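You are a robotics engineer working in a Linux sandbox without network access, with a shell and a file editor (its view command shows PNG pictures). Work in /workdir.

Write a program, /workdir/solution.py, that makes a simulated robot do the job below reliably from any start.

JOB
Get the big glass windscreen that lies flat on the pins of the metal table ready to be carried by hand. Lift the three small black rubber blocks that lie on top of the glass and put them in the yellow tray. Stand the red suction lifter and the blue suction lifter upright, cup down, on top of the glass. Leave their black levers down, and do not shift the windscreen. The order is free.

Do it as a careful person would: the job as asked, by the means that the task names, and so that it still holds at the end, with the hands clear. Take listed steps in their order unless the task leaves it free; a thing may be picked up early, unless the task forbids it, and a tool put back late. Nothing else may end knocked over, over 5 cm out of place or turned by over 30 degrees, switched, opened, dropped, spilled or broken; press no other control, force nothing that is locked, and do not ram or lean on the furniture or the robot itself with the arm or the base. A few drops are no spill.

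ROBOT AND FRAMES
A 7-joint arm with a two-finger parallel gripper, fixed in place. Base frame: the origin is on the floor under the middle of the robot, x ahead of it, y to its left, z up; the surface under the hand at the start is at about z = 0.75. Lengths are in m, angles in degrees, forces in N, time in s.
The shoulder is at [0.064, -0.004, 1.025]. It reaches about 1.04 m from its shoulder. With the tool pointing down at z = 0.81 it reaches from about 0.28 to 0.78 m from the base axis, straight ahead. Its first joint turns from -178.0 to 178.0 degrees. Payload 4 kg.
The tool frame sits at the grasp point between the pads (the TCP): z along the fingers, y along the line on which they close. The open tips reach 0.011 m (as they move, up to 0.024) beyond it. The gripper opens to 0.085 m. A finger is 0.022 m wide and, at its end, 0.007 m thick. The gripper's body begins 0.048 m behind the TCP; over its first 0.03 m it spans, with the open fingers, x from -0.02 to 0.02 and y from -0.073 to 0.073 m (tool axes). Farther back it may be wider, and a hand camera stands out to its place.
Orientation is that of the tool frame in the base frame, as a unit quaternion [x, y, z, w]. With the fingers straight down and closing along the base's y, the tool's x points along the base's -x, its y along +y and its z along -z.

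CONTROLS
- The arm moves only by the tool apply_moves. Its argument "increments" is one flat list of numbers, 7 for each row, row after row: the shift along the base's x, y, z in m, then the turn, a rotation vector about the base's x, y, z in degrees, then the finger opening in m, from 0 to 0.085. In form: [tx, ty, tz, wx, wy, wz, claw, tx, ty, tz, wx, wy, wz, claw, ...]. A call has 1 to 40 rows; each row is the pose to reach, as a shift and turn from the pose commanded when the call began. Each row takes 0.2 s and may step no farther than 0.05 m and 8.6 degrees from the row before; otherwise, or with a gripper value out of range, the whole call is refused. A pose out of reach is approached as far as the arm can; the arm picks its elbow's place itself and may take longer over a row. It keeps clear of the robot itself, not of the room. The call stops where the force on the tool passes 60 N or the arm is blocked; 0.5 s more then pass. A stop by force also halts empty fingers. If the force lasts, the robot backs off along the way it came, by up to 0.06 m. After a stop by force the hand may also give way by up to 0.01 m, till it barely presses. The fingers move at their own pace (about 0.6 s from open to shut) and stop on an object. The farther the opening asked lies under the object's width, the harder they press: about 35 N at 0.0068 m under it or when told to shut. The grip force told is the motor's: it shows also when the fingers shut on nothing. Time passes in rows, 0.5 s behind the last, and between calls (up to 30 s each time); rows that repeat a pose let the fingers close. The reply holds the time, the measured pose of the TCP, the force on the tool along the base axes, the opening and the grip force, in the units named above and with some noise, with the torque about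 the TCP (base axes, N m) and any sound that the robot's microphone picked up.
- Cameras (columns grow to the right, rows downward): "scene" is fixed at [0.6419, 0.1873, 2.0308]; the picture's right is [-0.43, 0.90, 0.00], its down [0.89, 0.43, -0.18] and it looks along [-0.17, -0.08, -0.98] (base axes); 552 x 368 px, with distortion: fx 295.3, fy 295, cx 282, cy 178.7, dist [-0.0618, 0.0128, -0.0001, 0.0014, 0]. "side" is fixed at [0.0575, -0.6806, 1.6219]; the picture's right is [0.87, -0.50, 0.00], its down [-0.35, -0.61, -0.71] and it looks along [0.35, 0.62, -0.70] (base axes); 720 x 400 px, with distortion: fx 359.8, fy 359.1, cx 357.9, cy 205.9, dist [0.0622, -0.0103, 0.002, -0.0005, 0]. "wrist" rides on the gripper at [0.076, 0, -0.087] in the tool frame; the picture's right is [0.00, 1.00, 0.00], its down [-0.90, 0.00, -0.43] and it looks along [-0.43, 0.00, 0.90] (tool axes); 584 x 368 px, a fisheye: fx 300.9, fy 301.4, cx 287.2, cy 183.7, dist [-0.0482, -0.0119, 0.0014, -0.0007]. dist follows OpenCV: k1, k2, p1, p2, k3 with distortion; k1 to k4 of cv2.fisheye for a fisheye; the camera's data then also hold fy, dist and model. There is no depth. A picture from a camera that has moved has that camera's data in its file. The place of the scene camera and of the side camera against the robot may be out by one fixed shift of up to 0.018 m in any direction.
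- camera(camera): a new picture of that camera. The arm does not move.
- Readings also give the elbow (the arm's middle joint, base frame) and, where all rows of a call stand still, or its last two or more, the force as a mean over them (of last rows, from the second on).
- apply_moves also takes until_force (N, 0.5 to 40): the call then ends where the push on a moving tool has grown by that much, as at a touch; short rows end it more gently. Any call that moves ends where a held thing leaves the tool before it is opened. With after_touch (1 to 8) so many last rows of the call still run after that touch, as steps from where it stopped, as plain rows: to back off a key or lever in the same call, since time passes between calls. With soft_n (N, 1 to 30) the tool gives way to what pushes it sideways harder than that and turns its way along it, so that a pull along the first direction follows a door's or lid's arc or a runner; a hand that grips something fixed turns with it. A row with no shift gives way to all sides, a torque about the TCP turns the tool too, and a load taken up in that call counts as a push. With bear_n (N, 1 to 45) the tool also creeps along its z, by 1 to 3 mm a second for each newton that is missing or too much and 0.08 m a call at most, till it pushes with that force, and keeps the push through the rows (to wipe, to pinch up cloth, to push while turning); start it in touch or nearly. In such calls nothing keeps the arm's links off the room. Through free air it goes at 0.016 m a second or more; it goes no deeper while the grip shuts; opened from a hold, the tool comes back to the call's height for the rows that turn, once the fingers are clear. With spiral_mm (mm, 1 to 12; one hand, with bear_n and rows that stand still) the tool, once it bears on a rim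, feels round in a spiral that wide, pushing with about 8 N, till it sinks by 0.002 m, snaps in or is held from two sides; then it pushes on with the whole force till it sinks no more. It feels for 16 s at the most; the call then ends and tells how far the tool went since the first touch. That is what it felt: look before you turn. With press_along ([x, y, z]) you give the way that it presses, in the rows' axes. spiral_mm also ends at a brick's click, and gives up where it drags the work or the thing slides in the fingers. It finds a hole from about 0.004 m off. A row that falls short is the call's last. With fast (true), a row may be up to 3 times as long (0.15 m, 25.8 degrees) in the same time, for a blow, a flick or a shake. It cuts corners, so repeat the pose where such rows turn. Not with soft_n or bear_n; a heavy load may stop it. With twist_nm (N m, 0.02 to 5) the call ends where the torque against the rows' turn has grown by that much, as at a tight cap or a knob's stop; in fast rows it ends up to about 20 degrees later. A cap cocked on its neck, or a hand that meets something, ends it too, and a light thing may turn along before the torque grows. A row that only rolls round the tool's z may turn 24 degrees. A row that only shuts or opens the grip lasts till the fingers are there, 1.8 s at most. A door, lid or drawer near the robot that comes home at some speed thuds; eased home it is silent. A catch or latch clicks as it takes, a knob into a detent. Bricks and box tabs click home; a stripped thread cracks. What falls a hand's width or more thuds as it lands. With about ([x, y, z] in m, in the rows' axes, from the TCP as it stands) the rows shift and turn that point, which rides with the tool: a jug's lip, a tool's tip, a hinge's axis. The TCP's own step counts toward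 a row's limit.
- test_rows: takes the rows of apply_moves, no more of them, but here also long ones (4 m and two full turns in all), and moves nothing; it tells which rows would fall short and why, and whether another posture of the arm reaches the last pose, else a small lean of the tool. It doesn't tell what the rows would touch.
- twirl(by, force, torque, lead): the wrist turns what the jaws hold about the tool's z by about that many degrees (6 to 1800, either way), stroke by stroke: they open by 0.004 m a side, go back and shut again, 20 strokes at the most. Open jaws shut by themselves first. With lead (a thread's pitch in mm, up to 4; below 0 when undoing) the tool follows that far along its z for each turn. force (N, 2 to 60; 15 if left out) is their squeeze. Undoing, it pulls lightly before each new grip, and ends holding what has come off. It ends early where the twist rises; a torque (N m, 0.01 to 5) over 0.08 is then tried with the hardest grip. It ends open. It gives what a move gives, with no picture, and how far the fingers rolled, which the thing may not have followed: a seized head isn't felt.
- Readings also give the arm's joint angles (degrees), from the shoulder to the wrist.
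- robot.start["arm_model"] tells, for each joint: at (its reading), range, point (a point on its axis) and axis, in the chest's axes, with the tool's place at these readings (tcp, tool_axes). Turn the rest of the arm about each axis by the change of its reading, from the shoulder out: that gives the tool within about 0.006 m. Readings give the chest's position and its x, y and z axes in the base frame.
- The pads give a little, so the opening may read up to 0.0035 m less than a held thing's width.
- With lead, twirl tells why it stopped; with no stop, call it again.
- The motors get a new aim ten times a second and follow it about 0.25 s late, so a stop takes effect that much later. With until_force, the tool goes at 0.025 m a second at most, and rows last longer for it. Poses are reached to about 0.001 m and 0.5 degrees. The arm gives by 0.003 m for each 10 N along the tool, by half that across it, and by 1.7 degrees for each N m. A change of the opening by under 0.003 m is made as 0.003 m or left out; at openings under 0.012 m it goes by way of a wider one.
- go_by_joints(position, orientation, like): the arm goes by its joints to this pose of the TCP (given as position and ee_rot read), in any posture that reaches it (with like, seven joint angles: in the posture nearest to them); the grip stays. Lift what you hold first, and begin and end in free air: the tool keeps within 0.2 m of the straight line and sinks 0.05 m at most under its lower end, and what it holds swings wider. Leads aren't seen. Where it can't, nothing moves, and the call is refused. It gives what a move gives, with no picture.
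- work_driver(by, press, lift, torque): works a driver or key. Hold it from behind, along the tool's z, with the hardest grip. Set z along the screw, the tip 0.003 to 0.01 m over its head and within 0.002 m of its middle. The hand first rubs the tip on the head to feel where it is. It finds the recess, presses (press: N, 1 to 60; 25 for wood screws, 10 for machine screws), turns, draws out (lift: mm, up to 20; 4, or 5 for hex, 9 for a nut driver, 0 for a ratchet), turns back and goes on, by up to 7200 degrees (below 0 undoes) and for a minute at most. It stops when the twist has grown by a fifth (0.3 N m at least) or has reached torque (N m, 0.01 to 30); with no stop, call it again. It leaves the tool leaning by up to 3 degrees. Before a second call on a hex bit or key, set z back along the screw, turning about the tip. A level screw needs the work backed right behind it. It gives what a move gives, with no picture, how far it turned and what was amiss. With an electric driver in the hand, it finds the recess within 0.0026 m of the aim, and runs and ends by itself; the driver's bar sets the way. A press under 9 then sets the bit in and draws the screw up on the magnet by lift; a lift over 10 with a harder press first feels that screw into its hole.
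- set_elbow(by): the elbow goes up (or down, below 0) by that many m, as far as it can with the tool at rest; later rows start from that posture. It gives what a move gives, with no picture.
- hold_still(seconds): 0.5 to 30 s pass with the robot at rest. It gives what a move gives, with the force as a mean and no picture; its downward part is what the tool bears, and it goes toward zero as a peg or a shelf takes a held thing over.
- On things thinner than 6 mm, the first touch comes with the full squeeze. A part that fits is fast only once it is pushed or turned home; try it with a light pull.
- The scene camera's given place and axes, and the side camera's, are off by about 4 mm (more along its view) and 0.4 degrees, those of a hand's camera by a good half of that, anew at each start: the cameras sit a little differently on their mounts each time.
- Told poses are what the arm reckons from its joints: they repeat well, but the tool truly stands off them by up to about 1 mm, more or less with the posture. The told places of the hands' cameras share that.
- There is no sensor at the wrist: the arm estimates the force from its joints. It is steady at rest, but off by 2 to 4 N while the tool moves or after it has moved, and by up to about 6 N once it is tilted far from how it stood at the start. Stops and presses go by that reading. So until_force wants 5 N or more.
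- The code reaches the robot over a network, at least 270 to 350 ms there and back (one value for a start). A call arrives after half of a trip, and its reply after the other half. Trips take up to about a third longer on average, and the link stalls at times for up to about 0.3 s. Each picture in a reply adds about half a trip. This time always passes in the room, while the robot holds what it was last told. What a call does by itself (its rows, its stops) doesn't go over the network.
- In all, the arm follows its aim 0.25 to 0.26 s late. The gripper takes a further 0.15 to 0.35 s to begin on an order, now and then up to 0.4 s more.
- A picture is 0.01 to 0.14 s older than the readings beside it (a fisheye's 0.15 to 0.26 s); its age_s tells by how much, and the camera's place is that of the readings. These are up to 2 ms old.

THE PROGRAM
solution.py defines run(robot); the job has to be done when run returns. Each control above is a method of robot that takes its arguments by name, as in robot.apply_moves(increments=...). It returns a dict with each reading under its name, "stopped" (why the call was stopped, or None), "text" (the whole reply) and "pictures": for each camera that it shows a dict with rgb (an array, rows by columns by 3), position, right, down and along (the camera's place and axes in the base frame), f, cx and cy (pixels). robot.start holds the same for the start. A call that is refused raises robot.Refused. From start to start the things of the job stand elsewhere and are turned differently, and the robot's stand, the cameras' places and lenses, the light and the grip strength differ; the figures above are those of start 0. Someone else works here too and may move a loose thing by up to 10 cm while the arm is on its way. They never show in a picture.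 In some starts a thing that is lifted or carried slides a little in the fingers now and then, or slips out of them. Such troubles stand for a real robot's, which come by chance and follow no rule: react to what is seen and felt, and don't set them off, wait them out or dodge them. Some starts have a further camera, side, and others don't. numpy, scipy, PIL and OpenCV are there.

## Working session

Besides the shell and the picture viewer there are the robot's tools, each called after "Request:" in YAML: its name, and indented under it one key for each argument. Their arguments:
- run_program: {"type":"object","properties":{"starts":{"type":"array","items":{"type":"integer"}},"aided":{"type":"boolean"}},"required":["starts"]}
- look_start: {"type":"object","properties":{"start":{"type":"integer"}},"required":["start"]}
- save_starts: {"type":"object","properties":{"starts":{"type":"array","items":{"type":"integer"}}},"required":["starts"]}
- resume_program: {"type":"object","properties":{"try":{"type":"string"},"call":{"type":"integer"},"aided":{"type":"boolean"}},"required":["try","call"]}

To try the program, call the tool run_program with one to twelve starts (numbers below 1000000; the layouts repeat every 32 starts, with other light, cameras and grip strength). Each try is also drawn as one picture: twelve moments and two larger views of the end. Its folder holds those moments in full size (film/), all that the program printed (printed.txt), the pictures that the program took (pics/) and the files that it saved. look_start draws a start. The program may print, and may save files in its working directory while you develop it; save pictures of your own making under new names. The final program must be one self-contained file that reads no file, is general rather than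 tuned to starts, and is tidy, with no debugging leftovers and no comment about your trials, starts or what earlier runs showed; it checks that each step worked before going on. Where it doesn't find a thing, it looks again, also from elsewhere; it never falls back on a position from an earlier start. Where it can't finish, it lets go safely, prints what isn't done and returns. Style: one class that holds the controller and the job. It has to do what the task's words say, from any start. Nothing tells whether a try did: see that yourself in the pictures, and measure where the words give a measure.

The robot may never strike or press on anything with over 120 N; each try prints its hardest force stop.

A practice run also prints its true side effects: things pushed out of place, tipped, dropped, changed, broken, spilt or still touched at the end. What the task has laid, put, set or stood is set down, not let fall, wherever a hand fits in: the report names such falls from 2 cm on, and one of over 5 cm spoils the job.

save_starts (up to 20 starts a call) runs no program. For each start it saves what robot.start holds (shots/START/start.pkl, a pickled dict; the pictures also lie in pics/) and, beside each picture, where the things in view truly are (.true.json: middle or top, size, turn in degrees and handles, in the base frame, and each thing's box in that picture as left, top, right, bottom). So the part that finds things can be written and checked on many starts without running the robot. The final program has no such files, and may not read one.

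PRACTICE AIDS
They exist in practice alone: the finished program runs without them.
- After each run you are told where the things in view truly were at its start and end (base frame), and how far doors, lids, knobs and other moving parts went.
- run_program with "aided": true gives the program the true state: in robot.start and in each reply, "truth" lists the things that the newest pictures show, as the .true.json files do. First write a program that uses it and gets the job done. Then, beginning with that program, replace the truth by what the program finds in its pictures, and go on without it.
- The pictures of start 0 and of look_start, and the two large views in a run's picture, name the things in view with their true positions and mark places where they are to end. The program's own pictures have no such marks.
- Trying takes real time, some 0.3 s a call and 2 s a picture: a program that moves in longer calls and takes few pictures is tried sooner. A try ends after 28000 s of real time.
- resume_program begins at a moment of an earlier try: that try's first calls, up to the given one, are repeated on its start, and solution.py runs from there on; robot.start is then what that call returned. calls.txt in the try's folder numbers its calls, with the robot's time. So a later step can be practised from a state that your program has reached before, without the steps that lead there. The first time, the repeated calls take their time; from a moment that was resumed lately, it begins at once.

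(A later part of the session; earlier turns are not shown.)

Request:
run_program:
  starts: [5,6,7,8,9,10,11,12]
  aided: true

```text
start 5: the program ran to its end; ended at 245 s after 103 calls; force stops 0; side effects: none; picture: runs/006_start5/film.png
truly, at the start (base frame, m): spacer block middle [0.68, 0.07, 0.982], turned 180.0 degrees; kit tray top [0.396, -0.031, 0.754], turned 79.0 degrees; spacer block middle [0.7, 0.17, 0.982], turned 180.0 degrees; spacer block middle [0.66, -0.051, 0.979], turned 180.0 degrees; suction lifter middle [0.418, 0.509, 0.798], turned -121.0 degrees; black-edged windscreen middle [1.027, 0.106, 0.937], turned 180.0 degrees; suction lifter middle [0.376, -0.307, 0.798], turned 64.0 degrees; far stop roller middle [0.544, -0.16, 0.901], turned to 0.0 degrees (shut 0.0, open 360.0); blue lifter lever middle [0.4, -0.319, 0.787], turned to -0.0 degrees (shut 0.0, open 52.0)
truly, at the end (base frame, m): spacer block middle [0.391, -0.059, 0.76], turned -71.0 degrees; kit tray top [0.396, -0.031, 0.754], turned 79.0 degrees; spacer block middle [0.401, -0.004, 0.76], turned 65.0 degrees; spacer block middle [0.351, -0.08, 0.76], turned 34.0 degrees; suction lifter middle [0.788, 0.245, 1.023], turned 165.0 degrees; black-edged windscreen middle [1.027, 0.106, 0.937], turned 180.0 degrees; suction lifter middle [0.826, -0.078, 1.021], turned 180.0 degrees; far stop roller middle [0.544, -0.16, 0.901], turned to 0.0 degrees (shut 0.0, open 360.0); blue lifter lever middle [0.826, -0.051, 1.01], turned to -0.0 degrees (shut 0.0, open 52.0); near stop roller middle [0.544, 0.21, 0.901], turned to 0.0 degrees (shut 0.0, open 360.0)
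truly, parts that move: far stop roller turns from 0 (shut) to 360 (open) degrees: 0 at the start, 0 to 0 on the way, 0 at the end; blue lifter lever turns from 0 (shut) to 52 (open) degrees: -0 at the start, -0 to -0 on the way, -0 at the end; near stop roller turns from 0 (shut) to 360 (open) degrees: 0 at the start, 0 to 0 on the way, 0 at the end; red lifter lever turns from 0 (shut) to 52 (open) degrees: -0 at the start, -0 to -0 on the way, -0 at the end
the tool got", 'stopped in row 17': "the force on the tool changed by as much as was asked; the commanded pose now lies on the row's line, as far along as the tool got"}
        truth in hand suction lifter [-0.0181 -0.0015  0.0309] 3 [0.97, 1.072]
[220] release at -0.0007 [-1.0, -2.1, -3.6]
[222]   at [0.8261, -0.0811, 1.0567] F [-0.53, -1.77, -2.15] o 0.0456 0.1 q [-19.1, 49.3, -32.8, 41.8, 23.1, 63.3, -2.8] apply_moves {} {}
[224]   at [0.7958, -0.0831, 1.108] F [-0.1, -1.5, -1.3] o 0.0456 0.1 q [-20.7, 44.1, -33.5, 42.5, 21.3, 67.7, -2.2] apply_moves {} {}
[226]   at [0.7034, -0.0634, 1.1746] F [2.0, -2.5, -1.6] o 0.0456 0.0 q [-22.4, 28.1, -32.1, 57.6, 20.0, 67.9, -10.8] apply_moves {} {}
[226]   see tray False [([0.3952, -0.0292, 0.75], 79.1, 0.914, 0.26)]
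[226]   see red True [([0.8045, 0.4288, 0.75], 150.3, 0.525, 1.0), ([0.7901, 0.2408, 0.9746], 165.6, 0.95, 1.0)]
[226]   see blue True [([0.86, -0.0905, 0.75], 143.9, 0.6, 1.0), ([0.8264, -0.077, 0.9728], 179.7, 0.943, 1.0)]
[230]   at [0.3478, -0.0271, 1.01] F [-0.5, -0.3, -1.0] o 0.0456 0.0 q [-41.2, -7.5, -30.7, 120.2, -5.4, 56.4, 7.7] apply_moves {} {}
[230]   see tray True [([0.3967, -0.0318, 0.75], 79.0, 0.961, 1.0)]
[230]   see blocks tray 3 [([0.4017, -0.0047, 0.754], 65.0, 0.986, 1.0), ([0.3916, -0.0587, 0.754], 109.6, 0.983, 1.0), ([0.3513, -0.0804, 0.754], 33.7, 0.977, 1.0)]
[235]   at [0.6687, 0.2662, 1.1748] F [0.6, -2.7, -1.0] o 0.0456 0.1 q [21.1, 37.9, -33.8, 40.9, 45.0, 87.1, -52.5] apply_moves {} {}
[235]   see red True [([0.8233, 0.2404, 0.75], 128.0, 0.556, 1.0), ([0.7889, 0.2425, 0.9745], 164.6, 0.987, 1.0)]
[235]   see blue True [([0.8644, -0.2963, 0.75], 75.0, 0.565, 1.0), ([0.8246, -0.0763, 0.9728], 179.5, 0.905, 0.96)]
[238]   at [0.7011, -0.0647, 1.1735] F [0.6, -2.0, -1.1] o 0.0456 0.0 q [-28.8, 30.9, -46.7, 57.7, 30.4, 70.2, -16.4] apply_moves {} {}
[238]   see tray False [([0.3985, -0.0116, 0.75], 79.7, 0.919, 0.26)]
[238]   see red True [([0.8035, 0.4351, 0.75], 149.9, 0.523, 1.0), ([0.7902, 0.242, 0.9745], 163.8, 0.95, 1.0)]
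[238]   see blue True [([0.8609, -0.089, 0.75], 140.6, 0.598, 1.0), ([0.8265, -0.0766, 0.9728], 179.6, 0.944, 1.0)]
[242]   at [0.5079, -0.0449, 1.1999] F [0.4, -2.4, -1.5] o 0.0456 0.0 q [-44.1, 13.4, -52.1, 70.1, 13.6, 86.5, -10.4] apply_moves {} {}
[245]   at [0.5074, -0.0448, 1.2] F [0.6, -1.7, -2.1] o 0.0456 0.0 q [-9.5, 8.5, -4.4, 70.8, 0.7, 85.8, -0.4] go_by_joints {} {}
Done: the blocks lie in the tray and both lifters stand on the glass.

start 6: the program ran to its end; ended at 283 s after 121 calls; force stops 0; side effects: none; picture: runs/006_start6/film.png
truly, at the start (base frame, m): spacer block middle [0.63, 0.07, 0.982], turned 180.0 degrees; kit tray top [0.334, 0.076, 0.754], turned -105.0 degrees; spacer block middle [0.65, 0.17, 0.982], turned 180.0 degrees; spacer block middle [0.61, -0.05, 0.979], turned 180.0 degrees; suction lifter middle [0.34, 0.409, 0.798], turned 10.0 degrees; black-edged windscreen middle [0.977, 0.106, 0.937], turned 180.0 degrees; suction lifter middle [0.277, -0.259, 0.798], turned 15.0 degrees; near stop roller middle [0.494, 0.21, 0.901], turned to 0.0 degrees (shut 0.0, open 360.0); kit tray middle [0.334, 0.076, 0.767], turned -105.0 degrees; far stop roller middle [0.494, -0.16, 0.901], turned to 0.0 degrees (shut 0.0, open 360.0); red lifter lever middle [0.345, 0.382, 0.787], turned to -0.0 degrees (shut 0.0, open 52.0)
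truly, at the end (base frame, m): spacer block middle [0.338, 0.079, 0.76], turned -30.0 degrees; kit tray top [0.334, 0.076, 0.754], turned -105.0 degrees; spacer block middle [0.35, 0.135, 0.76], turned 75.0 degrees; spacer block middle [0.322, 0.027, 0.76], turned 60.0 degrees; suction lifter middle [0.759, 0.289, 1.021], turned 29.0 degrees; black-edged windscreen middle [0.977, 0.106, 0.937], turned 180.0 degrees; suction lifter middle [0.776, -0.074, 1.021], turned -30.0 degrees; blue lifter lever middle [0.763, -0.096, 1.008], turned to -0.0 degrees (shut 0.0, open 52.0); far stop roller middle [0.494, -0.16, 0.901], turned to 0.0 degrees (shut 0.0, open 360.0); near stop roller middle [0.494, 0.21, 0.901], turned to 0.0 degrees (shut 0.0, open 360.0); red lifter lever middle [0.772, 0.265, 1.01], turned to -0.0 degrees (shut 0.0, open 52.0)
truly, parts that move: near stop roller turns from 0 (shut) to 360 (open) degrees: 0 at the start, 0 to 0 on the way, 0 at the end; far stop roller turns from 0 (shut) to 360 (open) degrees: 0 at the start, 0 to 0 on the way, 0 at the end; red lifter lever turns from 0 (shut) to 52 (open) degrees: -0 at the start, -0 to -0 on the way, -0 at the end; blue lifter lever turns from 0 (shut) to 52 (open) degrees: -0 at the start, -0 to -0 on the way, -0 at the end

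[259]   at [0.7788, -0.0774, 1.0581] F [-0.96, -2.19, -0.08] o 0.0465 0.0 q [7.1, 43.6, 32.5, 48.2, -24.4, 68.8, -15.2] apply_moves {} {}
[262]   at [0.7549, -0.0735, 1.1122] F [-0.7, -1.1, -1.5] o 0.0465 0.0 q [7.4, 39.6, 33.0, 45.5, -22.7, 75.0, -16.3] apply_moves {} {}
[263]   at [0.6963, -0.0426, 1.1923] F [-1.9, -1.6, -1.1] o 0.0465 0.1 q [9.1, 36.8, 32.5, 32.5, -16.9, 94.4, -10.8] apply_moves {} {}
[263]   see tray False [([0.3191, 0.0751, 0.75], 89.3, 0.766, 0.51), ([0.0915, -0.5716, 0.75], 98.8, 0.452, 0.32)]
[263]   see red True [([0.7534, 0.501, 0.75], 174.9, 0.525, 1.0), ([0.7621, 0.2834, 0.9729], 34.5, 0.924, 0.98)]
[263]   see blue True [([0.7742, -0.0637, 0.75], 13.2, 0.565, 1.0), ([0.7782, -0.0719, 0.9729], -30.3, 0.953, 1.0)]
[268]   at [0.2959, 0.1064, 1.0107] F [-0.9, -2.6, -0.7] o 0.0465 0.1 q [58.0, -9.1, 19.7, 122.2, 14.0, 63.0, -72.4] apply_moves {} {}
[268]   see tray True [([0.3359, 0.0763, 0.75], 74.7, 0.948, 1.0)]
[268]   see blocks tray 3 [([0.353, 0.1365, 0.754], 75.2, 0.987, 1.0), ([0.3407, 0.0799, 0.754], 148.8, 0.988, 1.0), ([0.3245, 0.0289, 0.754], 61.2, 0.98, 1.0), ([0.2471, 0.0052, 0.754], 128.3, 0.614, 1.0), ([0.2489, 0.0045, 0.754], 139.7, 0.646, 1.0), ([0.2515, 0.0103, 0.754], 164.9, 0.655, 1.0)]
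[273]   at [0.6688, 0.2623, 1.1883] F [-1.7, -0.4, -1.2] o 0.0465 0.2 q [31.5, 37.9, 18.9, 30.6, -8.1, 90.7, 16.4] apply_moves {} {}
[273]   see tray False [([0.3415, 0.1291, 0.75], 80.3, 0.844, 0.07)]
[273]   see red True [([0.7729, 0.2705, 0.75], 86.0, 0.547, 1.0), ([0.7606, 0.2885, 0.9727], 28.8, 0.975, 1.0)]
[273]   see blue False [([0.8695, -0.3023, 0.75], -54.9, 0.722, 0.89), ([0.7732, -0.0655, 0.9731], -31.6, 0.942, 0.54)]
[277]   at [0.6952, -0.0402, 1.1925] F [-0.9, -1.5, 0.1] o 0.0465 0.1 q [9.2, 35.8, 29.4, 34.3, -13.7, 92.8, -11.4] apply_moves {} {}
[277]   see tray False [([0.3204, 0.0709, 0.75], 88.2, 0.774, 0.51), ([0.0936, -0.5651, 0.75], 97.0, 0.478, 0.31)]
[277]   see red True [([0.7535, 0.4974, 0.75], 178.1, 0.532, 1.0), ([0.7615, 0.2838, 0.9729], 33.6, 0.924, 0.98)]
[277]   see blue True [([0.7757, -0.0671, 0.75], 11.6, 0.567, 1.0), ([0.7784, -0.0717, 0.9729], -30.6, 0.952, 1.0)]
[281]   at [0.5093, -0.0284, 1.1999] F [-0.3, -1.1, -0.9] o 0.0465 0.1 q [16.6, 8.1, 25.2, 72.0, -4.5, 85.4, 4.2] apply_moves {} {}
[283]   at [0.5087, -0.0282, 1.2002] F [-1.6, -2.3, 0.3] o 0.0465 0.0 q [-0.4, 8.2, 4.1, 71.2, -0.7, 85.7, 0.9] go_by_joints {} {}
Done: the blocks lie in the tray and both lifters stand on the glass.

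start 7: the program ran to its end; ended at 298 s after 130 calls; force stops 0; side effects: none; picture: runs/006_start7/film.png
truly, at the start (base frame, m): spacer block middle [0.68, 0.02, 0.982], turned 180.0 degrees; kit tray top [0.334, 0.073, 0.754], turned 13.0 degrees; spacer block middle [0.7, 0.12, 0.982], turned 180.0 degrees; spacer block middle [0.66, -0.101, 0.979], turned 180.0 degrees; suction lifter middle [0.403, 0.401, 0.798], turned -84.0 degrees; black-edged windscreen middle [1.027, 0.056, 0.937], turned 180.0 degrees; suction lifter middle [0.34, -0.191, 0.798], turned -27.0 degrees; near stop roller middle [0.544, 0.16, 0.901], turned to 0.0 degrees (shut 0.0, open 360.0); red lifter lever middle [0.376, 0.398, 0.787], turned to -0.0 degrees (shut 0.0, open 52.0)
truly, at the end (base frame, m): spacer block middle [0.312, 0.072, 0.76], turned 43.0 degrees; kit tray top [0.334, 0.073, 0.754], turned 13.0 degrees; spacer block middle [0.367, 0.079, 0.76], turned -32.0 degrees; spacer block middle [0.292, 0.032, 0.76], turned 59.0 degrees; suction lifter middle [0.791, 0.195, 1.023], turned -121.0 degrees; black-edged windscreen middle [1.027, 0.056, 0.937], turned 180.0 degrees; suction lifter middle [0.815, -0.123, 1.021], turned -150.0 degrees; far stop roller middle [0.544, -0.21, 0.901], turned to 0.0 degrees (shut 0.0, open 360.0); blue lifter lever middle [0.801, -0.099, 1.01], turned to -0.0 degrees (shut 0.0, open 52.0); near stop roller middle [0.544, 0.16, 0.901], turned to 0.0 degrees (shut 0.0, open 360.0)
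truly, parts that move: near stop roller turns from 0 (shut) to 360 (open) degrees: 0 at the start, 0 to 0 on the way, 0 at the end; red lifter lever turns from 0 (shut) to 52 (open) degrees: -0 at the start, -0 to -0 on the way, -0 at the end; far stop roller turns from 0 (shut) to 360 (open) degrees: 0 at the start, 0 to 0 on the way, 0 at the end; blue lifter lever turns from 0 (shut) to 52 (open) degrees: -0 at the start, -0 to -0 on the way, -0 at the end
changed by as much as was asked; the commanded pose now lies on the row's line, as far along as the tool got"}
        truth in hand suction lifter [0.0086 0.0143 0.0325] 3 [0.969, 1.074]
[266] release at 0.0001 [0.9, 0.7, -0.6]
[268]   at [0.8115, -0.1274, 1.057] F [0.35, 0.61, 0.91] o 0.0468 0.1 q [5.4, 47.7, 43.0, 45.9, -37.5, 66.0, -121.5] apply_moves {} {}
[270]   at [0.7824, -0.122, 1.1096] F [2.2, 0.9, 1.3] o 0.0468 0.1 q [6.6, 42.5, 44.0, 46.2, -35.3, 70.6, -122.2] apply_moves {} {}
[275]   at [0.5525, -0.0856, 1.1502] F [0.3, 0.0, 0.5] o 0.0468 0.0 q [8.1, 25.6, 37.0, 58.1, -18.8, 97.7, -37.5] apply_moves {} {}
[280]   at [0.7162, -0.1163, 1.1879] F [0.6, 0.8, 1.2] o 0.0468 0.0 q [-4.5, 38.3, 23.4, 30.3, -19.8, 91.4, 36.7] apply_moves {} {}
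[280]   see red True [([0.8194, 0.355, 0.75], 174.4, 0.75, 1.0), ([0.7949, 0.1943, 0.9745], 100.9, 0.988, 0.71)]
[280]   see blue True [([0.8793, -0.1784, 0.75], -146.9, 0.492, 1.0), ([0.8193, -0.1181, 0.973], -150.4, 0.953, 1.0)]
[285]   at [0.2889, 0.0645, 1.0107] F [-0.1, 1.0, 0.7] o 0.0468 0.0 q [31.2, -15.9, 11.3, 127.1, 4.7, 58.2, -6.1] apply_moves {} {}
[285]   see tray True [([0.3367, 0.0753, 0.75], 13.4, 0.96, 1.0)]
[285]   see blocks tray 3 [([0.3714, 0.0822, 0.754], 147.6, 0.986, 1.0), ([0.3171, 0.0747, 0.754], 42.4, 0.985, 1.0), ([0.2971, 0.0348, 0.754], 58.1, 0.976, 1.0)]
[289]   at [0.7083, 0.1547, 1.1905] F [0.5, 0.6, 0.1] o 0.0468 0.2 q [15.9, 39.0, 20.2, 28.0, -21.6, 93.2, -7.9] apply_moves {} {}
[289]   see red True [([0.8074, 0.2019, 0.75], -162.1, 0.55, 1.0), ([0.7958, 0.1946, 0.9745], -121.3, 0.992, 1.0)]
[289]   see blue False [([0.903, -0.2615, 0.75], -32.8, 0.716, 0.97), ([0.8204, -0.1204, 0.9729], -34.2, 0.744, 0.73), ([0.796, -0.3191, 0.75], -87.9, 0.444, 0.92), ([0.8208, -0.1207, 0.9729], -91.6, 0.727, 0.76)]
[293]   at [0.7028, -0.1635, 1.1733] F [0.5, 1.4, 1.5] o 0.0468 0.0 q [-18.5, 34.5, 13.5, 43.0, -30.1, 83.1, 47.7] apply_moves {} {}
[293]   see red True [([0.8398, 0.4107, 0.75], 160.2, 0.616, 1.0), ([0.7942, 0.1951, 0.9745], -121.6, 0.971, 0.94)]
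[293]   see blue True [([0.8697, -0.1078, 0.75], 177.9, 0.59, 1.0), ([0.8193, -0.1172, 0.9731], -149.8, 0.948, 1.0)]
[296]   at [0.4959, -0.11, 1.2005] F [1.6, 0.9, 0.8] o 0.0468 0.2 q [3.3, 8.0, 21.7, 71.8, -3.9, 85.7, 3.8] apply_moves {} {}
[298]   at [0.4967, -0.1111, 1.2] F [1.3, 1.4, 0.8] o 0.0468 0.0 q [-14.3, 8.4, 0.0, 71.0, 0.2, 85.6, 0.0] go_by_joints {} {}
Done: the blocks lie in the tray and both lifters stand on the glass.

start 8: the program ran to its end; ended at 260 s after 107 calls; force stops 0; side effects: none; picture: runs/006_start8/film.png
truly, at the start (base frame, m): spacer block middle [0.63, 0.12, 0.982], turned -180.0 degrees; kit tray top [0.284, -0.142, 0.754], turned 43.0 degrees; spacer block middle [0.65, 0.22, 0.982], turned 180.0 degrees; spacer block middle [0.61, 0.0, 0.979], turned -180.0 degrees; suction lifter middle [0.307, 0.208, 0.798], turned -97.0 degrees; black-edged windscreen middle [0.977, 0.156, 0.937], turned -180.0 degrees; suction lifter middle [0.264, -0.393, 0.798], turned -27.0 degrees; far stop roller middle [0.494, -0.11, 0.901], turned to 0.0 degrees (shut 0.0, open 360.0); near stop roller middle [0.494, 0.26, 0.901], turned to 0.0 degrees (shut 0.0, open 360.0)
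truly, at the end (base frame, m): spacer block middle [0.303, -0.125, 0.76], turned -78.0 degrees; kit tray top [0.284, -0.142, 0.754], turned 43.0 degrees; spacer block middle [0.261, -0.164, 0.76], turned 13.0 degrees; spacer block middle [0.3, -0.08, 0.76], turned -94.0 degrees; suction lifter middle [0.756, 0.293, 1.023], turned 0.0 degrees; black-edged windscreen middle [0.977, 0.156, 0.937], turned -180.0 degrees; suction lifter middle [0.778, -0.031, 1.021], turned -45.0 degrees; far stop roller middle [0.494, -0.11, 0.901], turned to 0.0 degrees (shut 0.0, open 360.0); blue lifter lever middle [0.759, -0.05, 1.008], turned to -0.0 degrees (shut 0.0, open 52.0); near stop roller middle [0.494, 0.26, 0.901], turned to 0.0 degrees (shut 0.0, open 360.0); red lifter lever middle [0.756, 0.265, 1.012], turned to -0.0 degrees (shut 0.0, open 52.0)
truly, parts that move: far stop roller turns from 0 (shut) to 360 (open) degrees: 0 at the start, 0 to 0 on the way, 0 at the end; near stop roller turns from 0 (shut) to 360 (open) degrees: 0 at the start, 0 to 0 on the way, 0 at the end; blue lifter lever turns from 0 (shut) to 52 (open) degrees: -0 at the start, -0 to -0 on the way, -0 at the end; red lifter lever turns from 0 (shut) to 52 (open) degrees: -0 at the start, -0 to -0 on the way, -0 at the end
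ed in row 16: the force on the tool changed by as much as was asked; the commanded pose now lies on the row's line, as far along as the tool got", 'stopped in row 16': "the force on the tool changed by as much as was asked; the commanded pose now lies on the row's line, as far along as the tool got"}
        truth in hand suction lifter [-0.0139  0.0046  0.0327] 2 [0.969, 1.073]
[234] release at -0.0005 [-0.1, -0.5, -1.8]
[236]   at [0.7778, -0.0318, 1.0568] F [0.05, -0.15, -0.21] o 0.0464 0.1 q [-8.2, 46.5, -30.1, 43.5, 36.2, 74.9, -60.3] apply_moves {} {}
[238]   at [0.7559, -0.0215, 1.1119] F [1.1, 0.6, -1.3] o 0.0464 0.1 q [-6.7, 43.0, -29.9, 39.7, 34.7, 81.5, -58.7] apply_moves {} {}
[240]   at [0.6879, 0.0083, 1.1882] F [-0.7, 0.5, -1.0] o 0.0464 0.1 q [-6.2, 34.1, -31.1, 41.1, 30.5, 89.6, -59.9] apply_moves {} {}
[240]   see tray False [([0.2331, -0.134, 0.75], 80.4, 0.775, 0.53)]
[240]   see blue True [([0.7997, -0.0017, 0.75], -0.8, 0.564, 1.0), ([0.7748, -0.0303, 0.9727], -45.4, 0.936, 1.0)]
[246]   at [0.2497, -0.1093, 1.0105] F [0.2, 0.2, -0.1] o 0.0464 0.0 q [-16.6, -17.8, 5.6, 128.3, 6.9, 60.4, -28.9] apply_moves {} {}
[246]   see tray True [([0.2798, -0.1438, 0.75], 42.0, 0.951, 1.0)]
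[246]   see blocks tray 3 [([0.3011, -0.1261, 0.754], 102.1, 0.978, 1.0), ([0.2586, -0.1647, 0.754], 13.1, 0.979, 1.0), ([0.2973, -0.0821, 0.754], 87.7, 0.98, 1.0)]
[252]   at [0.6639, 0.26, 1.1901] F [-0.1, -0.1, -0.3] o 0.0464 0.1 q [21.3, 36.3, -8.7, 33.1, 8.4, 88.8, -33.5] apply_moves {} {}
[252]   see red True [([0.7508, 0.3428, 0.75], 51.4, 0.545, 1.0), ([0.7547, 0.2887, 0.9746], -0.1, 0.963, 1.0)]
[252]   see blue True [([0.8203, -0.1703, 0.75], 3.8, 0.729, 1.0), ([0.7747, -0.0262, 0.9729], 78.1, 0.941, 0.72)]
[256]   at [0.6866, -0.0233, 1.1926] F [0.3, 2.3, -1.2] o 0.0464 0.0 q [-5.8, 32.3, -8.8, 39.1, 5.5, 88.6, -1.9] apply_moves {} {}
[256]   see tray False [([0.2871, -0.147, 0.75], 41.2, 0.848, 0.16)]
[256]   see red True [([0.7178, 0.4905, 0.75], -116.4, 0.416, 1.0), ([0.7553, 0.2864, 0.9746], -0.6, 0.921, 1.0)]
[256]   see blue True [([0.7834, -0.01, 0.75], -5.7, 0.571, 1.0), ([0.7762, -0.0309, 0.9727], -44.1, 0.934, 1.0)]
[259]   at [0.5099, -0.0167, 1.1995] F [0.7, 0.7, -0.7] o 0.0464 0.0 q [-9.7, 8.7, -9.5, 70.9, 2.1, 85.6, -1.6] apply_moves {} {}
[260]   at [0.5096, -0.0169, 1.2002] F [0.6, 0.8, 0.0] o 0.0464 0.1 q [-5.0, 8.5, -3.5, 70.9, 0.9, 85.7, -0.5] go_by_joints {} {}
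Done: the blocks lie in the tray and both lifters stand on the glass.

start 9: the program ran to its end; ended at 384 s after 179 calls; force stops 0; side effects: none; picture: runs/006_start9/film.png
truly, at the start (base frame, m): spacer block middle [0.63, 0.07, 0.982], turned 180.0 degrees; kit tray top [0.302, -0.019, 0.754], turned -134.0 degrees; spacer block middle [0.65, 0.17, 0.982], turned 180.0 degrees; spacer block middle [0.61, -0.05, 0.979], turned 180.0 degrees; suction lifter middle [0.345, 0.366, 0.798], turned -115.0 degrees; black-edged windscreen middle [0.977, 0.106, 0.937], turned 180.0 degrees; suction lifter middle [0.404, -0.291, 0.798], turned -9.0 degrees; near stop roller middle [0.494, 0.21, 0.901], turned to 0.0 degrees (shut 0.0, open 360.0); far stop roller middle [0.494, -0.16, 0.901], turned to 0.0 degrees (shut 0.0, open 360.0); kit tray middle [0.302, -0.019, 0.767], turned -134.0 degrees
truly, at the end (base frame, m): spacer block middle [0.317, 0.043, 0.76], turned -89.0 degrees; kit tray top [0.302, -0.019, 0.754], turned -134.0 degrees; spacer block middle [0.326, -0.002, 0.76], turned -43.0 degrees; spacer block middle [0.287, -0.039, 0.76], turned 32.0 degrees; suction lifter middle [0.756, 0.289, 1.021], turned 180.0 degrees; black-edged windscreen middle [0.977, 0.106, 0.937], turned 180.0 degrees; suction lifter middle [0.776, -0.075, 1.021], turned 0.0 degrees; far stop roller middle [0.494, -0.16, 0.901], turned to 0.0 degrees (shut 0.0, open 360.0); blue lifter lever middle [0.776, -0.101, 1.008], turned to -0.0 degrees (shut 0.0, open 52.0); near stop roller middle [0.494, 0.21, 0.901], turned to 0.0 degrees (shut 0.0, open 360.0)
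truly, parts that move: near stop roller turns from 0 (shut) to 360 (open) degrees: 0 at the start, 0 to 0 on the way, 0 at the end; far stop roller turns from 0 (shut) to 360 (open) degrees: 0 at the start, 0 to 0 on the way, 0 at the end; blue lifter lever turns from 0 (shut) to 52 (open) degrees: -0 at the start, -0 to -0 on the way, -0 at the end; red lifter lever turns from 0 (shut) to 52 (open) degrees: -0 at the start, -0 to -0 on the way, -0 at the end
topped in row 15': "the force on the tool changed by as much as was asked; the commanded pose now lies on the row's line, as far along as the tool got"}
        truth in hand spacer block [-0.0027  0.0002  0.0196] 0 [0.754, 0.766]
        truth in hand spacer block [-0.0462  0.0086  0.012 ] 0 [0.754, 0.766]
        truth in hand kit tray [-0.0614 -0.0156  0.0022] 0 [0.75, 0.785]
[361] release at 0.0 [-0.7, 2.0, 0.8]
[363]   at [0.317, 0.0414, 0.7798] F [-0.78, 2.43, 0.16] o 0.0304 0.0 q [-5.6, 28.8, -3.4, 140.8, -37.0, 13.9, 129.6] apply_moves {} {}
[365]   at [0.317, 0.0304, 0.8389] F [0.0, 1.5, -0.6] o 0.0304 0.1 q [0.5, 17.0, 7.2, 137.5, -25.0, 29.4, 119.4] apply_moves {} {}
[368]   at [0.3344, -0.0568, 1.0107] F [-1.1, 0.1, 0.1] o 0.0304 0.2 q [-8.8, 4.9, 9.7, 109.3, -6.2, 74.6, 150.8] apply_moves {} {}
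[368]   see tray True [([0.2993, -0.0174, 0.75], 45.9, 0.961, 1.0)]
[368]   see blocks tray 3 [([0.2793, -0.1314, 0.754], -18.6, 0.741, 1.0), ([0.295, -0.1287, 0.754], 25.1, 0.706, 1.0), ([0.2881, -0.1293, 0.754], 34.5, 0.741, 1.0), ([0.2852, -0.0369, 0.754], 31.7, 0.992, 1.0), ([0.3242, 0.0003, 0.754], 137.2, 0.985, 1.0), ([0.315, 0.0447, 0.754], 91.6, 0.987, 1.0), ([0.1912, -0.0444, 0.754], 157.8, 0.625, 1.0), ([0.1931, -0.0447, 0.754], 147.2, 0.725, 1.0), ([0.192, -0.0406, 0.754], 158.0, 0.695, 1.0)]
[374]   at [0.6791, 0.2375, 1.1879] F [0.7, 0.4, 0.8] o 0.0304 0.0 q [25.7, 37.9, 25.5, 31.5, -24.9, 91.6, -5.9] apply_moves {} {}
[374]   see red True [([0.7555, 0.3051, 0.75], 160.9, 0.499, 1.0), ([0.7596, 0.2873, 0.9727], 179.8, 0.981, 1.0)]
[374]   see blue True [([0.8259, -0.2316, 0.75], -6.0, 0.754, 0.94), ([0.7796, -0.072, 0.9729], -35.5, 0.937, 0.62)]
[378]   at [0.6974, -0.0416, 1.1926] F [1.3, 0.2, 1.7] o 0.0304 0.0 q [10.3, 37.3, 35.7, 32.4, -18.9, 94.6, -9.8] apply_moves {} {}
[378]   see tray False [([0.2795, 0.0284, 0.75], 137.3, 0.92, 0.14), ([0.0927, -0.5786, 0.75], 106.9, 0.385, 0.43)]
[378]   see red True [([0.795, 0.4826, 0.75], -166.1, 0.548, 1.0), ([0.7592, 0.2878, 0.9727], -178.2, 0.947, 1.0)]
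[378]   see blue True [([0.7852, -0.0593, 0.75], 152.1, 0.565, 1.0), ([0.7797, -0.0739, 0.9728], -0.9, 0.946, 1.0)]
[381]   at [0.5088, -0.0288, 1.1989] F [0.6, 0.1, 0.3] o 0.0304 0.1 q [24.5, 8.2, 35.2, 72.7, -6.5, 85.2, 5.8] apply_moves {} {}
[383]   at [0.5094, -0.0289, 1.2002] F [-0.2, -0.5, -1.0] o 0.0304 0.0 q [-1.8, 8.5, 2.7, 70.7, -0.6, 86.0, 0.6] go_by_joints {} {}
Done: the blocks lie in the tray and both lifters stand on the glass.

start 10: the program ran to its end; ended at 798 s after 351 calls; force stops 0; side effects: lifter tipped; lifter on the floor; picture: runs/006_start10/film.png
truly, at the start (base frame, m): spacer block middle [0.68, 0.12, 0.982], turned 180.0 degrees; kit tray top [0.338, 0.126, 0.754], turned -80.0 degrees; spacer block middle [0.7, 0.22, 0.982], turned 180.0 degrees; spacer block middle [0.66, -0.001, 0.979], turned 180.0 degrees; suction lifter middle [0.495, 0.526, 0.798], turned 179.0 degrees; black-edged windscreen middle [1.028, 0.156, 0.937], turned 180.0 degrees; suction lifter middle [0.383, -0.342, 0.798], turned 138.0 degrees; far stop roller middle [0.544, -0.11, 0.901], turned to 0.0 degrees (shut 0.0, open 360.0); kit tray middle [0.338, 0.126, 0.767], turned -80.0 degrees; near stop roller middle [0.544, 0.26, 0.901], turned to 0.0 degrees (shut 0.0, open 360.0)
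truly, at the end (base frame, m): spacer block middle [0.34, 0.101, 0.76], turned -51.0 degrees; kit tray top [0.338, 0.126, 0.754], turned -80.0 degrees; spacer block middle [0.331, 0.157, 0.76], turned 84.0 degrees; spacer block middle [0.309, 0.068, 0.76], turned 54.0 degrees; suction lifter middle [0.772, 0.297, 1.023], turned -150.0 degrees; black-edged windscreen middle [1.028, 0.156, 0.937], turned 180.0 degrees; suction lifter middle [-0.898, -0.694, 0.041], turned 1.0 degrees; far stop roller middle [0.544, -0.11, 0.901], turned to 0.0 degrees (shut 0.0, open 360.0); near stop roller middle [0.544, 0.26, 0.901], turned to 0.0 degrees (shut 0.0, open 360.0)
truly, parts that move: far stop roller turns from 0 (shut) to 360 (open) degrees: 0 at the start, 0 to 0 on the way, 0 at the end; near stop roller turns from 0 (shut) to 360 (open) degrees: 0 at the start, 0 to 0 on the way, 0 at the end; blue lifter lever turns from 0 (shut) to 52 (open) degrees: -0 at the start, -0 to -0 on the way, -0 at the end; red lifter lever turns from 0 (shut) to 52 (open) degrees: -0 at the start, -0 to -0 on the way, -0 at the end
 -17.8, 108.7, 6.1, 65.8, -41.0] apply_moves {} {}
[754]   see tray True [([0.3356, 0.1263, 0.75], 99.8, 0.95, 0.99)]
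[758]   at [0.3423, 0.5103, 1.0501] F [1.4, -0.9, -0.1] o 0.0428 0.0 q [56.0, 37.9, -22.0, 55.0, 22.9, 87.0, -76.9] apply_moves {} {}
[758]   see tray True [([0.3394, 0.1267, 0.75], 99.5, 0.949, 1.0)]
[761]   at [0.3112, 0.7415, 1.0206] F [2.4, -0.4, 0.1] o 0.0428 0.0 q [69.0, 53.0, -21.5, 37.0, 31.1, 66.8, -75.7] apply_moves {} {}
[767]   at [0.5927, 0.178, 1.055] F [2.0, -1.0, -0.4] o 0.0428 0.1 q [-7.4, 27.0, -35.3, 77.6, 11.7, 62.5, -21.7] apply_moves {} {}
[772]   at [0.34, -0.1911, 1.0509] F [1.04, -0.7, -1.28] o 0.0428 0.0 q [-63.6, -0.2, -23.1, 106.8, -7.0, 65.8, 42.0] apply_moves {} {}
[772]   see tray True [([0.3371, 0.1291, 0.75], 99.0, 0.946, 1.0)]
[776]   at [0.3386, -0.5432, 1.0505] F [1.3, -0.7, -0.3] o 0.0428 0.1 q [-74.7, 42.1, -18.3, 46.5, 3.1, 88.3, 62.6] apply_moves {} {}
[776]   see tray False [([0.3352, 0.1339, 0.75], 101.0, 0.994, 0.13)]
[782]   at [0.6115, 0.142, 1.1864] F [1.7, -1.2, -0.8] o 0.0428 0.1 q [8.4, 24.0, -18.6, 54.7, 16.8, 84.6, -26.3] apply_moves {} {}
[782]   see tray True [([0.3368, 0.1236, 0.75], 99.5, 0.977, 0.72)]
[782]   see red True [([0.8189, 0.3838, 0.75], 142.6, 0.56, 1.0), ([0.7692, 0.2954, 0.9745], -149.6, 0.979, 1.0)]
[786]   at [0.606, 0.4038, 1.1601] F [2.2, -0.2, -2.1] o 0.0428 0.1 q [39.4, 37.6, -16.4, 40.9, 32.4, 82.1, -47.9] apply_moves {} {}
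[786]   see red True [([0.8801, 0.1595, 0.75], 27.3, 0.502, 1.0), ([0.771, 0.2978, 0.9744], -150.4, 0.965, 0.98)]
[791]   at [0.6411, -0.0815, 1.1782] F [2.7, -0.6, -2.0] o 0.0428 0.0 q [-18.1, 25.3, -18.9, 54.5, 9.8, 81.3, -5.3] apply_moves {} {}
[791]   see tray False [([0.2481, 0.1058, 0.75], 177.5, 0.775, 0.02)]
[791]   see red True [([0.8257, 0.5228, 0.75], 178.5, 0.715, 1.0), ([0.7698, 0.2904, 0.9747], -142.5, 0.975, 0.67)]
Trying again: the blue lifter wasn't found.
[793]   at [0.5057, -0.0614, 1.2001] F [1.9, -0.6, -0.5] o 0.0428 0.2 q [-22.8, 9.2, -19.1, 70.7, 4.3, 85.6, -3.2] apply_moves {} {}
[795]   at [0.5059, -0.0625, 1.1998] F [1.6, -0.7, -1.2] o 0.0428 0.0 q [-8.7, 8.3, -0.6, 71.2, 0.0, 85.5, 0.2] go_by_joints {} {}
[796]   at [0.506, -0.0626, 1.1996] F [1.6, -0.7, -1.2] o 0.0428 0.1 q [-8.8, 8.3, -0.7, 71.2, 0.0, 85.5, 0.2] apply_moves {} {}
[798]   at [0.506, -0.0626, 1.1997] F [1.6, -0.7, -1.2] o 0.0428 0.0 q [-8.8, 8.3, -0.7, 71.2, 0.0, 85.5, 0.2] go_by_joints {} {}
Not done: the blue lifter wasn't seen standing on the glass.

start 11: the program ran to its end; ended at 254 s after 106 calls; force stops 0; side effects: none; picture: runs/006_start11/film.png
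truly, at the start (base frame, m): spacer block middle [0.63, 0.07, 0.982], turned 180.0 degrees; kit tray top [0.273, 0.227, 0.754], turned -59.0 degrees; spacer block middle [0.65, 0.17, 0.982], turned 180.0 degrees; spacer block middle [0.61, -0.05, 0.979], turned 180.0 degrees; suction lifter middle [0.316, 0.456, 0.798], turned -176.0 degrees; black-edged windscreen middle [0.977, 0.106, 0.937], turned 180.0 degrees; suction lifter middle [0.309, -0.19, 0.798], turned -179.0 degrees; near stop roller middle [0.494, 0.21, 0.901], turned to 0.0 degrees (shut 0.0, open 360.0); far stop roller middle [0.494, -0.16, 0.901], turned to 0.0 degrees (shut 0.0, open 360.0)
truly, at the end (base frame, m): spacer block middle [0.258, 0.253, 0.76], turned 15.0 degrees; kit tray top [0.273, 0.227, 0.754], turned -59.0 degrees; spacer block middle [0.286, 0.205, 0.76], turned 106.0 degrees; spacer block middle [0.269, 0.162, 0.76], turned 76.0 degrees; suction lifter middle [0.759, 0.289, 1.021], turned -165.0 degrees; black-edged windscreen middle [0.977, 0.106, 0.937], turned 180.0 degrees; suction lifter middle [0.778, -0.076, 1.021], turned 135.0 degrees; far stop roller middle [0.494, -0.16, 0.901], turned to 0.0 degrees (shut 0.0, open 360.0); blue lifter lever middle [0.797, -0.056, 1.01], turned to -0.0 degrees (shut 0.0, open 52.0); near stop roller middle [0.494, 0.21, 0.901], turned to 0.0 degrees (shut 0.0, open 360.0)
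truly, parts that move: near stop roller turns from 0 (shut) to 360 (open) degrees: 0 at the start, 0 to 0 on the way, 0 at the end; far stop roller turns from 0 (shut) to 360 (open) degrees: 0 at the start, 0 to 0 on the way, 0 at the end; blue lifter lever turns from 0 (shut) to 52 (open) degrees: -0 at the start, -0 to -0 on the way, -0 at the end; red lifter lever turns from 0 (shut) to 52 (open) degrees: -0 at the start, -0 to -0 on the way, -0 at the end
in row 16: the force on the tool changed by as much as was asked; the commanded pose now lies on the row's line, as far along as the tool got", 'stopped in row 16': "the force on the tool changed by as much as was asked; the commanded pose now lies on the row's line, as far along as the tool got"}
        truth in hand suction lifter [-0.0097  0.0119  0.033 ] 3 [0.968, 1.074]
[227] release at -0.0002 [0.7, -2.1, -1.0]
[229]   at [0.778, -0.0774, 1.0573] F [1.52, -2.12, -0.11] o 0.0464 0.0 q [-11.3, 42.0, -6.9, 48.3, -0.3, 65.4, -41.3] apply_moves {} {}
[232]   at [0.7517, -0.0797, 1.1118] F [1.9, -0.3, -0.1] o 0.0464 0.2 q [-11.9, 37.8, -6.9, 46.2, -0.7, 71.7, -41.0] apply_moves {} {}
[234]   at [0.6922, -0.0311, 1.1886] F [2.2, -1.2, 1.9] o 0.0464 0.0 q [1.7, 32.4, -0.3, 40.1, 10.1, 87.3, -51.7] apply_moves {} {}
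[234]   see blue True [([0.7922, -0.0799, 0.75], 95.5, 0.581, 1.0), ([0.7793, -0.0739, 0.9728], 136.1, 0.927, 1.0)]
[239]   at [0.2476, 0.2713, 1.0102] F [1.5, -1.0, 0.8] o 0.0464 0.1 q [53.1, 9.2, -11.5, 104.5, 10.6, 71.7, -125.7] apply_moves {} {}
[239]   see tray True [([0.2724, 0.2277, 0.75], 121.0, 0.95, 1.0)]
[239]   see blocks tray 3 [([0.2863, 0.206, 0.754], 106.2, 0.988, 1.0), ([0.2581, 0.2534, 0.754], 14.4, 0.974, 1.0), ([0.2687, 0.1629, 0.754], 76.1, 0.976, 1.0)]
[244]   at [0.6773, 0.2371, 1.1881] F [1.5, -1.9, 1.0] o 0.0464 0.1 q [13.0, 38.0, -17.6, 31.4, 7.3, 89.4, -16.3] apply_moves {} {}
[244]   see tray False [([0.2281, 0.3263, 0.75], 111.2, 0.765, 0.22)]
[244]   see red True [([0.7645, 0.3332, 0.75], 165.8, 0.511, 1.0), ([0.7586, 0.2883, 0.9727], -165.3, 0.973, 1.0)]
[244]   see blue True [([0.7868, -0.2434, 0.75], 59.9, 0.77, 0.92), ([0.779, -0.0686, 0.973], 131.6, 0.96, 0.61)]
[249]   at [0.6859, -0.0934, 1.1893] F [2.0, 0.5, 1.8] o 0.0464 0.1 q [-22.4, 34.3, -25.1, 39.1, 7.5, 87.3, 44.8] apply_moves {} {}
[249]   see tray True [([0.2702, 0.23, 0.75], 121.5, 0.973, 0.86)]
[249]   see red False [([0.7664, 0.4871, 0.75], 56.3, 0.957, 0.34), ([0.7584, 0.2813, 0.973], -155.4, 0.998, 0.12)]
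[249]   see blue True [([0.791, -0.0863, 0.75], 118.3, 0.608, 1.0), ([0.7779, -0.072, 0.9728], 135.5, 0.916, 1.0)]
[252]   at [0.5052, -0.066, 1.1994] F [3.7, 1.2, -1.8] o 0.0464 0.1 q [-21.5, 8.8, -16.2, 71.1, 3.2, 85.1, -2.8] apply_moves {} {}
[254]   at [0.5049, -0.0663, 1.1997] F [2.6, -0.7, -0.9] o 0.0464 0.0 q [-10.3, 8.1, -2.0, 71.4, 0.4, 85.2, -0.3] go_by_joints {} {}
Done: the blocks lie in the tray and both lifters stand on the glass.

start 12: the program ran to its end; ended at 266 s after 110 calls; force stops 0; side effects: none; picture: runs/006_start12/film.png
truly, at the start (base frame, m): spacer block middle [0.63, 0.02, 0.982], turned 180.0 degrees; kit tray top [0.302, 0.125, 0.754], turned -2.0 degrees; spacer block middle [0.65, 0.12, 0.982], turned 180.0 degrees; spacer block middle [0.61, -0.1, 0.979], turned 180.0 degrees; suction lifter middle [0.358, 0.439, 0.798], turned -54.0 degrees; black-edged windscreen middle [0.977, 0.056, 0.937], turned 180.0 degrees; suction lifter middle [0.247, -0.331, 0.798], turned -61.0 degrees; near stop roller middle [0.494, 0.16, 0.901], turned to 0.0 degrees (shut 0.0, open 360.0); far stop roller middle [0.494, -0.21, 0.901], turned to 0.0 degrees (shut 0.0, open 360.0)
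truly, at the end (base frame, m): spacer block middle [0.334, 0.124, 0.76], turned -32.0 degrees; kit tray top [0.302, 0.125, 0.754], turned -2.0 degrees; spacer block middle [0.277, 0.126, 0.76], turned -18.0 degrees; spacer block middle [0.305, 0.163, 0.76], turned 89.0 degrees; suction lifter middle [0.775, 0.236, 1.021], turned 15.0 degrees; black-edged windscreen middle [0.977, 0.056, 0.937], turned 180.0 degrees; suction lifter middle [0.779, -0.127, 1.021], turned -150.0 degrees; far stop roller middle [0.494, -0.21, 0.901], turned to 0.0 degrees (shut 0.0, open 360.0); blue lifter lever middle [0.765, -0.103, 1.01], turned to -0.0 degrees (shut 0.0, open 52.0); near stop roller middle [0.494, 0.16, 0.901], turned to 0.0 degrees (shut 0.0, open 360.0)
truly, parts that move: near stop roller turns from 0 (shut) to 360 (open) degrees: 0 at the start, 0 to 0 on the way, 0 at the end; far stop roller turns from 0 (shut) to 360 (open) degrees: 0 at the start, 0 to 0 on the way, 0 at the end; red lifter lever turns from 0 (shut) to 52 (open) degrees: -0 at the start, -0 to -0 on the way, -0 at the end; blue lifter lever turns from 0 (shut) to 52 (open) degrees: -0 at the start, -0 to -0 on the way, -0 at the end
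ce on the tool changed by as much as was asked; the commanded pose now lies on the row's line, as far along as the tool got", 'stopped in row 17': "the force on the tool changed by as much as was asked; the commanded pose now lies on the row's line, as far along as the tool got"}
        truth in hand suction lifter [0.0116 0.0087 0.0335] 2 [0.969, 1.073]
[237] release at -0.0001 [3.8, 3.5, -4.2]
[239]   at [0.7778, -0.1296, 1.0574] F [2.92, 2.33, -2.94] o 0.0465 0.1 q [-7.3, 43.7, 16.8, 45.5, -21.9, 69.3, -127.2] apply_moves {} {}
[241]   at [0.752, -0.1311, 1.1123] F [2.6, 3.0, -0.6] o 0.0465 0.1 q [-7.9, 39.7, 17.3, 42.9, -21.3, 75.8, -127.9] apply_moves {} {}
[246]   at [0.6945, -0.0781, 1.1871] F [3.3, 1.8, 1.3] o 0.0465 0.0 q [0.0, 33.8, 7.4, 37.8, 4.3, 88.3, -49.3] apply_moves {} {}
[246]   see blue True [([0.8046, -0.1532, 0.75], 153.1, 0.566, 1.0), ([0.7817, -0.1269, 0.9727], -150.1, 0.965, 1.0)]
[252]   at [0.2915, 0.1624, 1.0114] F [0.8, 1.8, 0.6] o 0.0465 0.0 q [43.7, 3.0, -0.3, 111.2, 8.9, 71.6, -126.0] apply_moves {} {}
[252]   see tray True [([0.3038, 0.1238, 0.75], 178.6, 0.959, 1.0)]
[252]   see blocks tray 3 [([0.3072, 0.1613, 0.754], 88.7, 0.989, 1.0), ([0.3361, 0.1223, 0.754], 148.4, 0.983, 1.0), ([0.2788, 0.1242, 0.754], 162.8, 0.986, 1.0)]
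[256]   at [0.6945, 0.1893, 1.1878] F [2.3, 0.5, -0.6] o 0.0465 0.0 q [11.4, 37.8, -7.9, 30.8, 0.1, 89.9, -14.1] apply_moves {} {}
[256]   see red True [([0.7646, 0.2793, 0.75], 71.1, 0.543, 1.0), ([0.7781, 0.2339, 0.9728], 15.2, 0.987, 1.0)]
[256]   see blue False [([0.84, -0.2989, 0.75], -62.5, 0.761, 0.85), ([0.7821, -0.1248, 0.9728], -40.9, 0.786, 0.62), ([0.7174, -0.368, 0.75], -129.8, 0.357, 0.58), ([0.7818, -0.1249, 0.9728], 71.8, 0.781, 0.64)]
[261]   at [0.6867, -0.1441, 1.1879] F [1.2, 0.5, -1.7] o 0.0465 0.1 q [-22.2, 35.3, -13.0, 35.8, -0.7, 88.8, 47.7] apply_moves {} {}
[261]   see tray True [([0.3003, 0.1236, 0.75], 178.7, 0.978, 0.77)]
[261]   see red False [([0.797, 0.4446, 0.75], 80.6, 0.957, 0.38), ([0.7763, 0.2356, 0.9727], 25.9, 0.997, 0.17)]
[261]   see blue True [([0.8013, -0.1693, 0.75], 154.2, 0.549, 1.0), ([0.7817, -0.124, 0.9729], -150.5, 0.96, 1.0)]
[264]   at [0.4985, -0.101, 1.2012] F [2.8, 2.0, -2.3] o 0.0465 0.1 q [-16.6, 8.2, -4.5, 71.1, 1.1, 85.3, -0.7] apply_moves {} {}
[266]   at [0.4988, -0.1009, 1.1999] F [2.9, 1.7, 0.3] o 0.0465 0.2 q [-12.7, 8.3, 0.4, 71.2, 0.1, 85.5, 0.3] go_by_joints {} {}
Done: the blocks lie in the tray and both lifters stand on the glass.
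```

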